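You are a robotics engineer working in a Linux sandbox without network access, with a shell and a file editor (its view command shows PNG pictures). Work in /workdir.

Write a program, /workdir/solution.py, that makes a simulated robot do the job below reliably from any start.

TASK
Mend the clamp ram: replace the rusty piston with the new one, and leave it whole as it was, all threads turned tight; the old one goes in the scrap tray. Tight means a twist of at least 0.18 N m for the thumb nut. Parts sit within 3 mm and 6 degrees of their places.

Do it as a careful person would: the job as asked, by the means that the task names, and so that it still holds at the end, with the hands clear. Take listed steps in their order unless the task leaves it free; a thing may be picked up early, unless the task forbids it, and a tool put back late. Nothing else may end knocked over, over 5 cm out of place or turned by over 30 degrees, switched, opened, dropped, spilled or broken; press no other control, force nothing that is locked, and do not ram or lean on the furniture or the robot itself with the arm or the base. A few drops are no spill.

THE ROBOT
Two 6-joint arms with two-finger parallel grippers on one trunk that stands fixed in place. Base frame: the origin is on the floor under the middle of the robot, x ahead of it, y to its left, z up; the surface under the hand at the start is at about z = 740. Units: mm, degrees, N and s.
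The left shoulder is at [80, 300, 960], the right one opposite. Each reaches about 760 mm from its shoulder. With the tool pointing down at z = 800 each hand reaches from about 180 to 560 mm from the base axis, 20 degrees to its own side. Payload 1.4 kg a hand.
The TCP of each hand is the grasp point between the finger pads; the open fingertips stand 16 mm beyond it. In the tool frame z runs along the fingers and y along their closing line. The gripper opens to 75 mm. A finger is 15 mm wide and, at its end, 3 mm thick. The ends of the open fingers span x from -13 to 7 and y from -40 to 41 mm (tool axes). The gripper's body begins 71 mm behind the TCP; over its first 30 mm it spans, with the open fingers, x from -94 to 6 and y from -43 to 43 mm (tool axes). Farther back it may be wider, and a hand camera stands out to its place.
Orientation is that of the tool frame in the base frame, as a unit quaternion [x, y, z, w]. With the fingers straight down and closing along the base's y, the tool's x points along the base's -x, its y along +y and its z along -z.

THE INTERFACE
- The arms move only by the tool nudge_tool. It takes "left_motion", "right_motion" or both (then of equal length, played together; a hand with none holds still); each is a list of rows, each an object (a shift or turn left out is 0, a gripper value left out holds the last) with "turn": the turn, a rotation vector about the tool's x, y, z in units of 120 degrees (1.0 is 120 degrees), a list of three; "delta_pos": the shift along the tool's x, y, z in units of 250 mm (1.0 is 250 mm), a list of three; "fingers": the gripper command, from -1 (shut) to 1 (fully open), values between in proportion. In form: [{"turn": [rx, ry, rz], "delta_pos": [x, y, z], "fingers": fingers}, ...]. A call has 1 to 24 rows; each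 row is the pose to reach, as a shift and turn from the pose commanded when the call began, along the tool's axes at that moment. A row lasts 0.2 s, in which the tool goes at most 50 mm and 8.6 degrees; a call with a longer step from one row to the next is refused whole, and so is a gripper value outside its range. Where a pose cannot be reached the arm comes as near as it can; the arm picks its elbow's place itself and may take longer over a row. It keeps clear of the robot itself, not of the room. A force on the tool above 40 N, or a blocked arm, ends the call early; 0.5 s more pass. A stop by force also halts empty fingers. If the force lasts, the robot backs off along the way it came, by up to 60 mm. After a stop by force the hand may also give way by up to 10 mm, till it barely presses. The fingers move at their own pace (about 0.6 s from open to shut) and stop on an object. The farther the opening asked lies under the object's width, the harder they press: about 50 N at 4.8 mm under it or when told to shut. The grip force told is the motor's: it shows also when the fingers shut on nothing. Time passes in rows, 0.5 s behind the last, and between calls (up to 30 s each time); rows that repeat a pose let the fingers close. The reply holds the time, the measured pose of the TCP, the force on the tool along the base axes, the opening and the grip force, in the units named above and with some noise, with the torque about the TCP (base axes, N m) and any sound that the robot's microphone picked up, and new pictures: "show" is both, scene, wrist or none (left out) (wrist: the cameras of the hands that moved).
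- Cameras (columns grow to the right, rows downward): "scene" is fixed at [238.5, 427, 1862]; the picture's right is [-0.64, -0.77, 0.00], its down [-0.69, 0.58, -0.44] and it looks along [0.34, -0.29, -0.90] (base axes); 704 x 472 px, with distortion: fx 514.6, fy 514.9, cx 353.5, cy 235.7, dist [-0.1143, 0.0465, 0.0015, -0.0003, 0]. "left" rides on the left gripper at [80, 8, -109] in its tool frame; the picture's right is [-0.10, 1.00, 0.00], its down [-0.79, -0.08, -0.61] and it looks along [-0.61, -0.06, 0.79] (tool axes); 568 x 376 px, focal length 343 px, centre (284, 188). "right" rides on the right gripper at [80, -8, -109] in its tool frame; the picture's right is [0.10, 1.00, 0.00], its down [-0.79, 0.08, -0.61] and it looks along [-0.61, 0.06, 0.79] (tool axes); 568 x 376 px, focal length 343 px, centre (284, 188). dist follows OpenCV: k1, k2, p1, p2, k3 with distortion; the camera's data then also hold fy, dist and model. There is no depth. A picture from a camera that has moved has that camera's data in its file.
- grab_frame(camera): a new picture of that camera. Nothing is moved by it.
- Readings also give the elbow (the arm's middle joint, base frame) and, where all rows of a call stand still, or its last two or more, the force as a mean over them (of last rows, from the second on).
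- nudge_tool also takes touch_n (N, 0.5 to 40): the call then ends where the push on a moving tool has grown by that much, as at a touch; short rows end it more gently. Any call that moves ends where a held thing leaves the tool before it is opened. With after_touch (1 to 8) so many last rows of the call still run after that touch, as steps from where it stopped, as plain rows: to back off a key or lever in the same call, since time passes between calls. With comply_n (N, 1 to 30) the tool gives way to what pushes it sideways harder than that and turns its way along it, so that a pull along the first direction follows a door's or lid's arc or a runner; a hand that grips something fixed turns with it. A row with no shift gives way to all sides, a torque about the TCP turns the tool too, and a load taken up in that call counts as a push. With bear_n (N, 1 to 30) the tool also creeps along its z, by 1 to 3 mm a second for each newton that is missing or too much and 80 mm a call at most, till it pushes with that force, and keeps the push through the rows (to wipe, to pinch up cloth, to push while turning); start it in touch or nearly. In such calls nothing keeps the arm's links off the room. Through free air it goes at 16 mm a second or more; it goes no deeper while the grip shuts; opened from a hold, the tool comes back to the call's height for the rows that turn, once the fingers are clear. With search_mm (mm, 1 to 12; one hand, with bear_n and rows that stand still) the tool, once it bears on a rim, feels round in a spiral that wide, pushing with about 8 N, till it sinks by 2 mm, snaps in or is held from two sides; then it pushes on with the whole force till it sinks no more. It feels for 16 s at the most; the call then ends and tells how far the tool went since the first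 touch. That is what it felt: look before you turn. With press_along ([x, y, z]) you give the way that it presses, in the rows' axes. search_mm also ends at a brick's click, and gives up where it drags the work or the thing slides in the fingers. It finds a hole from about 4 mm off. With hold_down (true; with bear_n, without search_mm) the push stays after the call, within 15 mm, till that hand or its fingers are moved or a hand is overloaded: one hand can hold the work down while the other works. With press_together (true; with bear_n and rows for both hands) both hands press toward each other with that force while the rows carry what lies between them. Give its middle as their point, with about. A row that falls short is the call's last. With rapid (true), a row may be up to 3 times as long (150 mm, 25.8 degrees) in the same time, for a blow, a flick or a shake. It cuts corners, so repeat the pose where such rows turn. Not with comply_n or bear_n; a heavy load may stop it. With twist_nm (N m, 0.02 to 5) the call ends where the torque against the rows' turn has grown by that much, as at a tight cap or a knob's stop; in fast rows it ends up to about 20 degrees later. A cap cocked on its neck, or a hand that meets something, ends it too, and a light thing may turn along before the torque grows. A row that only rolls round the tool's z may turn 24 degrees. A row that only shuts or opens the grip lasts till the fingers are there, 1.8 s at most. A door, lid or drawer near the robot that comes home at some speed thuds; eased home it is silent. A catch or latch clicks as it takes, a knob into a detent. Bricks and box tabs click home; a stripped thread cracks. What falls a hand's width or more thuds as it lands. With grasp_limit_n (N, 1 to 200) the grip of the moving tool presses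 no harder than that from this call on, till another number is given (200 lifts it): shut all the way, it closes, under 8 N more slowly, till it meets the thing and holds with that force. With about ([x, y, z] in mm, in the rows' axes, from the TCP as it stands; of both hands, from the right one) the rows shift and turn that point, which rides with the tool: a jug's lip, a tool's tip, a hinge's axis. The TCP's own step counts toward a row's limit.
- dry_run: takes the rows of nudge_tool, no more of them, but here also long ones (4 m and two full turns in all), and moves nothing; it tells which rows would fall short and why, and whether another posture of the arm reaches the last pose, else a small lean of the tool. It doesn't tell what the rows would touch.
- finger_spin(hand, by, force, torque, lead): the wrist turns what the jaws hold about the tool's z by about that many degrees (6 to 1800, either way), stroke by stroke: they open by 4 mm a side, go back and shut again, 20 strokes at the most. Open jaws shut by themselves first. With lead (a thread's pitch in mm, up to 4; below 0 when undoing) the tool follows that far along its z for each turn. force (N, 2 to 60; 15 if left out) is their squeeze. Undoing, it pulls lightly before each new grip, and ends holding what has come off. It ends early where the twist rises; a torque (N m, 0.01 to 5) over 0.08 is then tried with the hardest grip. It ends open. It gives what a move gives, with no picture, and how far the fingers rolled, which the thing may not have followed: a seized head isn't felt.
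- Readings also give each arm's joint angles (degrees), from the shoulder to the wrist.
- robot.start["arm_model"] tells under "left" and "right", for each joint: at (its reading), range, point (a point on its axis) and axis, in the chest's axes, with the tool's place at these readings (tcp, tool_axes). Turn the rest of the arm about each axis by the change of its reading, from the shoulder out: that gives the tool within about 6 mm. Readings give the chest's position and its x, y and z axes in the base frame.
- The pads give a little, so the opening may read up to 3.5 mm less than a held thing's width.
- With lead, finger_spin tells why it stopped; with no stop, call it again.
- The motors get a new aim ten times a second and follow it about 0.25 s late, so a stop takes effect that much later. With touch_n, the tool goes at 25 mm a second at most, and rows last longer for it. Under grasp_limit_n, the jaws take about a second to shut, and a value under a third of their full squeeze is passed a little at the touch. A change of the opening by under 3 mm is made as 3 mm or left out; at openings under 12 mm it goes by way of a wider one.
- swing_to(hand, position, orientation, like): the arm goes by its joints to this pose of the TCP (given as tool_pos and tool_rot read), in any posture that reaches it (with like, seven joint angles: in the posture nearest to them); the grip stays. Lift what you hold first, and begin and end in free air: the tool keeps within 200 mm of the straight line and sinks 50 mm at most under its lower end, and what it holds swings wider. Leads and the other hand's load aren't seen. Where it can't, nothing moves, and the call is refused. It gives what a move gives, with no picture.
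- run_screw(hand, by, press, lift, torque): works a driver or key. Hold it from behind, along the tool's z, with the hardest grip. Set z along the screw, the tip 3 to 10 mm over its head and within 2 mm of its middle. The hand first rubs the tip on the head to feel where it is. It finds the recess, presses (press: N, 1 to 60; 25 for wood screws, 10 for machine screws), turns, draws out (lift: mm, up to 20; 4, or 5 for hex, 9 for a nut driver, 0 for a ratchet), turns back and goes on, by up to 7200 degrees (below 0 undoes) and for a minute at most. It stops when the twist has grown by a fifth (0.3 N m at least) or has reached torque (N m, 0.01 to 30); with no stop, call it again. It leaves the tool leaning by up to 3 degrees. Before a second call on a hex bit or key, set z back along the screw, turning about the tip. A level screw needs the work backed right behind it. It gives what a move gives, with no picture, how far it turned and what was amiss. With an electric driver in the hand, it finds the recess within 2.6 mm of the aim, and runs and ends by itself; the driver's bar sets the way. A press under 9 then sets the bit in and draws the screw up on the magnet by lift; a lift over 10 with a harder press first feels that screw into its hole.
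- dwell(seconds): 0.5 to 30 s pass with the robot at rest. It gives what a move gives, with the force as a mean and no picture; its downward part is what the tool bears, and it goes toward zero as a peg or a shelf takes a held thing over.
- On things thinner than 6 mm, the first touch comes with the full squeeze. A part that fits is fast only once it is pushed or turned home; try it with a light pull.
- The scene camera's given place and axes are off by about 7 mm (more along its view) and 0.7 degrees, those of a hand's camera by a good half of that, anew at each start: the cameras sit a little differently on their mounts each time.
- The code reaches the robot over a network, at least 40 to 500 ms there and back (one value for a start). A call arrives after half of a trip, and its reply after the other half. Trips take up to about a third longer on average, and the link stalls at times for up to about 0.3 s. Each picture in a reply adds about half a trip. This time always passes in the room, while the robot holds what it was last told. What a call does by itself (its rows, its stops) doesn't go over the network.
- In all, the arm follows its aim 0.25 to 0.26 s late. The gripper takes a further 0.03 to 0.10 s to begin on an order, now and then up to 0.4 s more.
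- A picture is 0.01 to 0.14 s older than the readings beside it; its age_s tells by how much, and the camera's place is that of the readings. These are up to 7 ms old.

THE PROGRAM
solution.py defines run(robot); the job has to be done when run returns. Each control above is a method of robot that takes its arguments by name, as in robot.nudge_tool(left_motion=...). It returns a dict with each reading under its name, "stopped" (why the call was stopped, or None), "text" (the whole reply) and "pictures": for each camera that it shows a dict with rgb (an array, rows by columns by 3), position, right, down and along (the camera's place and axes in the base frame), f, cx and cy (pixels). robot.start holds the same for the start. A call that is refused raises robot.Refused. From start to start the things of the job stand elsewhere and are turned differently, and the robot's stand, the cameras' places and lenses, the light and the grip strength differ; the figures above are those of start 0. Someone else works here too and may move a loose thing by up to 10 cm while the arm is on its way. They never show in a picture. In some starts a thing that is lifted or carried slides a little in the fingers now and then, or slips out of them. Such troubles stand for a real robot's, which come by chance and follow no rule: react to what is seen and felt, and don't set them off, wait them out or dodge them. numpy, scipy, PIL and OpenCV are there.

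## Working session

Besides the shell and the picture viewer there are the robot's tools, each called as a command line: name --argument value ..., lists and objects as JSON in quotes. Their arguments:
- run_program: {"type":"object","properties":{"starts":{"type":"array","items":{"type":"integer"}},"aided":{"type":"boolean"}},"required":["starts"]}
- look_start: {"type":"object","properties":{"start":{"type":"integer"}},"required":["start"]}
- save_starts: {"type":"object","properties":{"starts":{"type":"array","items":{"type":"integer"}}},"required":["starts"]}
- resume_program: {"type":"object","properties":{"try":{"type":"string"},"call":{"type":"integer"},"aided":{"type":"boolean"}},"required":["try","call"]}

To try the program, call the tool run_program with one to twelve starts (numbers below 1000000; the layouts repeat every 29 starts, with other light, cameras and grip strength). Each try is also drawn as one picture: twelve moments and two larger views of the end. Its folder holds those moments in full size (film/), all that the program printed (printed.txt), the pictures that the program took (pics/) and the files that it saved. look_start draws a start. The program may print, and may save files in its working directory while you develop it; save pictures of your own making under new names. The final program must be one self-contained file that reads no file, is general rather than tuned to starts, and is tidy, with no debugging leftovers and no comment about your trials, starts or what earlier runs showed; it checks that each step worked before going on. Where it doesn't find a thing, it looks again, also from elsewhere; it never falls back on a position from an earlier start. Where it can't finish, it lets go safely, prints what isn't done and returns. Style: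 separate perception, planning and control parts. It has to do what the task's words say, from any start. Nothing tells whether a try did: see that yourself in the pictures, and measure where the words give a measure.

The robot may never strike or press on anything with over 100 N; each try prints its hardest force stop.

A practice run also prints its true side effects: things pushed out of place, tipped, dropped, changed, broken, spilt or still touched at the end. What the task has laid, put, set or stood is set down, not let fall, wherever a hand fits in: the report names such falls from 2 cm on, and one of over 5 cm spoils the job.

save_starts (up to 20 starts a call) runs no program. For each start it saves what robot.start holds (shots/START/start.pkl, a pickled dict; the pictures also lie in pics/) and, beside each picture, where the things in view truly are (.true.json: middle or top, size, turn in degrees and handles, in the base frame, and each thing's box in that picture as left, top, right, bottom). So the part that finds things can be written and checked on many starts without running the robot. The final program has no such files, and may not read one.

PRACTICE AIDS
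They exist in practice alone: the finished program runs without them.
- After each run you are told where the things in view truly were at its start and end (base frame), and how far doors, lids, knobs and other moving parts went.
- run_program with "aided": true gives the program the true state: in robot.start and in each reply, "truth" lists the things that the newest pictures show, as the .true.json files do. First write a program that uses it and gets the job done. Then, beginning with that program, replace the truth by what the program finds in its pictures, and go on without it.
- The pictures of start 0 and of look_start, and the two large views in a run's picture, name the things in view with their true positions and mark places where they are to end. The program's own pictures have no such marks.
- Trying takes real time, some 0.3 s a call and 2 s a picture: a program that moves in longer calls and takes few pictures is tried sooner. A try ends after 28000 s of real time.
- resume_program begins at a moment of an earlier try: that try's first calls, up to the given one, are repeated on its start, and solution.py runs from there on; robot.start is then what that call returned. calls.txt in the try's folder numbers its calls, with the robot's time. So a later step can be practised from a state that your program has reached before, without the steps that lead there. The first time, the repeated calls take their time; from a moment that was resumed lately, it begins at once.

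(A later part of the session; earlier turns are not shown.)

resume_program --try "052_start249" --call 583 --aided true

```text
start 249: the program ran to its end; ended at 1432 s after 123 calls; force stops 0; side effects: none; picture: runs/054_start249/film.png
truly, at the start (base frame, mm): new piston middle [634.0, 455.0, 816.0], turned -37.0 degrees; ram head middle [485.0, 160.0, 852.0], turned -90.0 degrees; rubber pad middle [485.0, 160.0, 908.0], turned -90.0 degrees; thumb nut middle [485.0, 205.0, 871.0], turned -90.0 degrees; thumb nut middle [485.0, 115.0, 871.0], turned -90.0 degrees; rusty piston middle [485.0, 160.0, 846.0], turned -90.0 degrees; ram scrap top [535.0, -140.0, 756.0], turned -90.0 degrees; ram barrel middle [485.0, 160.0, 815.0], turned -90.0 degrees; scrap tray middle [535.0, -140.0, 767.0], turned -90.0 degrees; ram kit board middle [555.0, 160.0, 752.0], turned -90.0 degrees
truly, at the end (base frame, mm): new piston middle [486.0, 159.0, 846.0], turned -69.0 degrees; ram head middle [486.0, 160.0, 853.0], turned -92.0 degrees; rubber pad middle [486.0, 159.0, 908.0], turned -105.0 degrees; thumb nut middle [486.0, 205.0, 872.0], turned -86.0 degrees; thumb nut middle [485.0, 115.0, 871.0], turned -112.0 degrees; rusty piston middle [538.0, -140.0, 820.0], turned -120.0 degrees; ram scrap top [535.0, -140.0, 756.0], turned -90.0 degrees; ram barrel middle [486.0, 160.0, 815.0], turned -91.0 degrees; ram kit board middle [555.0, 160.0, 752.0], turned -90.0 degrees; scrap tray middle [535.0, -140.0, 767.0], turned -90.0 degrees
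left thumb nut wrist's own twist, open fingers: [0.05 0.03 0.05 0.04 0.04 0.05] nut yaw -78.0
  gripped 24.1 nut yaw -78.0
  hand  2 deg  twist 0.15  nut yaw -78.0
  hand  4 deg  twist 0.24  nut yaw -79.0
  hand  6 deg  twist 0.17  nut yaw -79.0
  hand  8 deg  twist 0.17  nut yaw -79.0
  hand 10 deg  twist 0.14  nut yaw -79.0
  hand 12 deg  twist 0.13  nut yaw -79.0
  hand 14 deg  twist 0.16  nut yaw -80.0
  hand 16 deg  twist 0.20  nut yaw -80.0
  hand 18 deg  twist 0.22  nut yaw -81.0
  hand 20 deg  twist 0.29  nut yaw -82.0
  hand 22 deg  twist 0.30  nut yaw -84.0
  hand 24 deg  twist 0.33  nut yaw -86.0
right thumb nut wrist's own twist, open fingers: [0.04 0.04 0.05 0.   0.05 0.  ] nut yaw -112.0
  gripped 24.2 nut yaw -112.0
  hand  2 deg  twist 0.25  nut yaw -112.0
  hand  4 deg  twist 0.37  nut yaw -112.0
  hand  6 deg  twist 0.33  nut yaw -112.0
  hand  8 deg  twist 0.25  nut yaw -112.0
  hand 10 deg  twist 0.19  nut yaw -112.0
  hand 12 deg  twist 0.16  nut yaw -112.0
  hand 14 deg  twist 0.19  nut yaw -112.0
  hand 16 deg  twist 0.27  nut yaw -112.0
  hand 18 deg  twist 0.32  nut yaw -112.0
  hand 20 deg  twist 0.42  nut yaw -112.0
  hand 22 deg  twist 0.54  nut yaw -112.0
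  hand 24 deg  twist 0.60  nut yaw -112.0
```

```bash
cd /workdir; cp dev/v51/solution_clean.py solution.py; md5sum solution.py runs/052_start256/solution.py runs/051_start233/solution.py; ls -ld --time-style=full-iso runs/05[2-4]_start249; for s in 221 222 223 224 225 226 227 228 229 230 231 232; do echo "== $s"; grep -i "twists" runs/049_start$s/log.txt | cut -c1-230 | sed -E 's/ +/ /g' | tail -n 4; done | head -80
```

```text
2def68631e36a8b09bbb16599a180a17  solution.py
2def68631e36a8b09bbb16599a180a17  runs/052_start256/solution.py
2def68631e36a8b09bbb16599a180a17  runs/051_start233/solution.py
drwxr-xr-x 4 agent agent 4096 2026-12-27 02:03:42.198919300 +0000 runs/052_start249
drwxr-xr-x 4 agent agent 4096 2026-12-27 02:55:57.143051527 +0000 runs/054_start249
== 221
 twists 78 [0.02 0.06 0.07 0.21 0.28 0.23 0.31 0.35 0.51]
 twists 174 [0.1 0.08 0.1 0.1 0.13 0.17 0.19 0.23 0.18 0.19 0.14 0.23 0.23 0.24 0.2 0.23 0.2 0.27 0.27 0.31 0.37 0.42 0.46]
 twists 24 [0.21 0.42 0.79]
== 222
 twists 312 [-0.04 0.04 -0.01 0.02 0. -0.02 0.03 0.01 0.06 0.04 0.01 0.04 0.02 0.02 0.01 0.07 0.03 0.03 0.03 -0. 0.05 0.07 0.08 0.27 0.31 0.33 0.44 0.46]
 twists 198 [0.08 0.1 0.12 0.07 0.18 0.12 0.13 0.17 0.12 0.18 0.17 0.22 0.15 0.15 0.24 0.25 0.14 0.18 0.14 0.2 0.26 0.2 0.2 0.22 0.22 0.18 0.26 0.27]
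 twists 276 [0.08 0.1 0.12 0.07 0.18 0.12 0.13 0.17 0.12 0.18 0.17 0.22 0.15 0.15 0.24 0.25 0.14 0.18 0.14 0.2 0.26 0.2 0.2 0.22 0.22 0.18 0.26 0.27 0.24 0.23 0.23 0.24 0.26 0.25 0.29 0.28 0.37 0.36 0.35 0.4 0.41]
 twists 24 [0.19 0.44 0.61]
== 223
 twists 336 [ 0.05 0.03 0.03 0.07 -0.03 0.03 0.05 0.05 0.03 0.03 0. 0.03 0.04 0.06 0. 0.07 0.07 0.01 -0.04 0.01 0.04 0.05 0.07 0.09 0.23 0.25 0.18 0.29 0.34 0.45 0.5 ]
 twists 210 [0.09 0.11 0.11 0.12 0.12 0.11 0.08 0.06 0.12 0.14 0.18 0.2 0.25 0.21 0.27 0.23 0.09 0.23 0.23 0.2 0.26 0.34 0.27 0.24]
 twists 270 [0.09 0.11 0.11 0.12 0.12 0.11 0.08 0.06 0.12 0.14 0.18 0.2 0.25 0.21 0.27 0.23 0.09 0.23 0.23 0.2 0.26 0.34 0.27 0.24 0.28 0.24 0.3 0.28 0.32 0.29 0.32 0.36 0.39 0.43]
 twists 18 [0.49 0.49]
== 224
 twists 384 [-0.01 -0.03 0.03 0.06 0. 0.06 0.02 0.02 0.04 0.06 -0.01 -0.02 0.07 0.03 0.01 0.02 0.03 0.01 0.02 0.01 0.06 0.02 0.03 0.04 0.03 0. 0.02 0.02 0.06 0.23 0.24 0.28 0.44 0.43]
 twists 198 [0.09 0.06 0.14 0.05 0.03 0.16 0.16 0.13 0.24 0.19 0.19 0.16 0.18 0.17 0.18 0.15 0.26 0.21 0.18 0.27 0.22 0.21 0.25 0.26 0.29 0.36 0.33]
 twists 264 [0.09 0.06 0.14 0.05 0.03 0.16 0.16 0.13 0.24 0.19 0.19 0.16 0.18 0.17 0.18 0.15 0.26 0.21 0.18 0.27 0.22 0.21 0.25 0.26 0.29 0.36 0.33 0.26 0.14 0.29 0.34 0.31 0.3 0.32 0.29 0.23 0.34 0.35]
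 twists 30 [0.35 0.15 0.33 0.65]
== 225
 twists 258 [ 0.02 -0. 0.03 0.03 0.03 0.01 0.03 0.08 0.07 0.08 0.04 0.03 -0.01 0.06 0.09 -0.01 0.05 0.02 0.15 0.13 0.17 0.23 0.38 0.42]
 twists 198 [0.06 0.06 0.1 0.04 0.08 0.08 0.11 0.08 0.17 0.15 0.26 0.19 0.14 0.02 0.17 0.16 0.21 0.16 0.18 0.12 0.21 0.14 0.19 0.2 ]
 twists 258 [0.06 0.06 0.1 0.04 0.08 0.08 0.11 0.08 0.17 0.15 0.26 0.19 0.14 0.02 0.17 0.16 0.21 0.16 0.18 0.12 0.21 0.14 0.19 0.2 0.21 0.27 0.34 0.24 0.38 0.33 0.38 0.44 0.27 0.4 ]
 twists 24 [0.24 0.47 0.58]
== 226
 twists 132 [ 0.01 -0.01 0. 0.05 0.02 0.07 0.01 0.13 0.27 0.23 0.38 0.37 0.45]
 twists 210 [0.09 0.09 0.11 0.1 0.16 0.09 0.12 0.14 0.15 0.13 0.16 0.2 0.14 0.16 0.16 0.14 0.21 0.16 0.07 0.23 0.14 0.19 0.2 0.17 0.16 0.28 0.16]
 twists 300 [0.09 0.09 0.11 0.1 0.16 0.09 0.12 0.14 0.15 0.13 0.16 0.2 0.14 0.16 0.16 0.14 0.21 0.16 0.07 0.23 0.14 0.19 0.2 0.17 0.16 0.28 0.16 0.23 0.23 0.22 0.15 0.3 0.24 0.27 0.27 0.24 0.27 0.29 0.32 0.33 0.43 0.39]
 twists 18 [0.44 0.49]
== 227
 twists 186 [ 0.01 -0.01 0.02 0.09 0.06 -0. 0.03 0.02 0.05 0.03 0.04 0.06 0.21 0.29 0.36 0.36 0.41 0.55]
 twists 126 [0.06 0.14 0.13 0.07 0.25 0.18 0.28 0.24 0.24 0.25 0.28 0.31 0.29 0.36 0.47 0.52]
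 twists 12 [0.57]
== 228
 twists 390 [ 0.01 0.06 0.04 -0. 0.06 0.04 0.03 0.05 0.06 0.03 0. 0.03 0.03 0.03 0.01 0. 0.03 0.03 0.04 0.02 -0. 0.05 0.02 0.08 0.05 0.07 0.04 0.04 0.04 0.18 0.18 0.29 0.26 0.41 0.42]
 twists 198 [0.09 0.08 0.09 0.13 0.07 0.19 0.05 0.18 0.12 0.14 0.17 0.13 0.25 0.2 0.2 0.14 0.3 0.2 0.28 0.18 0.28 0.27 0.29 0.31 0.26 0.24 0.24]
 twists 318 [0.09 0.08 0.09 0.13 0.07 0.19 0.05 0.18 0.12 0.14 0.17 0.13 0.25 0.2 0.2 0.14 0.3 0.2 0.28 0.18 0.28 0.27 0.29 0.31 0.26 0.24 0.24 0.2 0.24 0.19 0.14 0.23 0.37 0.25 0.44 0.14 0.18 0.19 0.14 0.18 0.19 0.18 0.29
 twists 30 [0.43 0.34 0.2 0.42]
== 229
 twists 540 [-0.01 -0.04 0.03 -0. 0.05 0.02 0.02 0.07 0.03 0.02 0.01 0.09 0.02 0.04 0.08 0.04 0.06 0.09 0.04 -0. 0.07 -0.02 -0.01 0.01 0.04 0.03 0.04 0.05 -0.02 0.06 -0.01 -0.05 0.05 0.02 0. 0.03
 twists 198 [0.05 0.16 0.14 0.09 0.08 0.12 0.12 0.12 0.06 0.19 0.1 0.15 0.11 0.16 0.19 0.17 0.17 0.17 0.23 0.19 0.17 0.2 0.27 0.29 0.24 0.24]
 twists 276 [0.05 0.16 0.14 0.09 0.08 0.12 0.12 0.12 0.06 0.19 0.1 0.15 0.11 0.16 0.19 0.17 0.17 0.17 0.23 0.19 0.17 0.2 0.27 0.29 0.24 0.24 0.26 0.23 0.33 0.28 0.31 0.26 0.37 0.31 0.38 0.35 0.33 0.31 0.36]
 twists 18 [0.28 0.54]
== 230
 twists 174 [ 0.05 0.01 0.03 0.02 -0.02 0.03 0.01 0.03 0.06 0.05 0.15 0.21 0.28 0.3 0.37 0.48 0.56]
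 twists 192 [0.12 0.08 0.15 0.19 0.15 0.17 0.11 0.18 0.15 0.2 0.19 0.16 0.17 0.28 0.15 0.2 0.19 0.23 0.24 0.34 0.19 0.36 0.38 0.32 0.32 0.34 0.29 0.29 0.43]
 twists 24 [0.3 0.39 0.53]
== 231
 twists 24 [0.3 0.45 0.66]
 twists 174 [0.18 0.15 0.14 0.13 0.15 0.22 0.18 0.29 0.24 0.23 0.25 0.24 0.25 0.27 0.29 0.38 0.28 0.34 0.36 0.35 0.25 0.29 0.24 0.22 0.23 0.44 0.45]
 twists 18 [0.22 0.56]
== 232
 twists 228 [ 0.03 0.02 0.03 -0. 0.02 0.01 -0. 0.02 0.07 0.04 0.04 0.01 0.01 -0.01 0.02 0.11 0.32 0.26 0.26 0.43 0.45]
 twists 210 [0.07 0.07 0.11 0.1 0.09 0.14 0.14 0.12 0.14 0.19 0.21 0.21 0.19 0.25 0.21 0.22 0.24 0.31 0.31 0.1 0.29 0.3 0.39 0.37 0.33]
 twists 228 [0.07 0.07 0.11 0.1 0.09 0.14 0.14 0.12 0.14 0.19 0.21 0.21 0.19 0.25 0.21 0.22 0.24 0.31 0.31 0.1 0.29 0.3 0.39 0.37 0.33 0.34 0.31 0.39]
 twists 30 [0.36 0.2 0.32 0.68]
```

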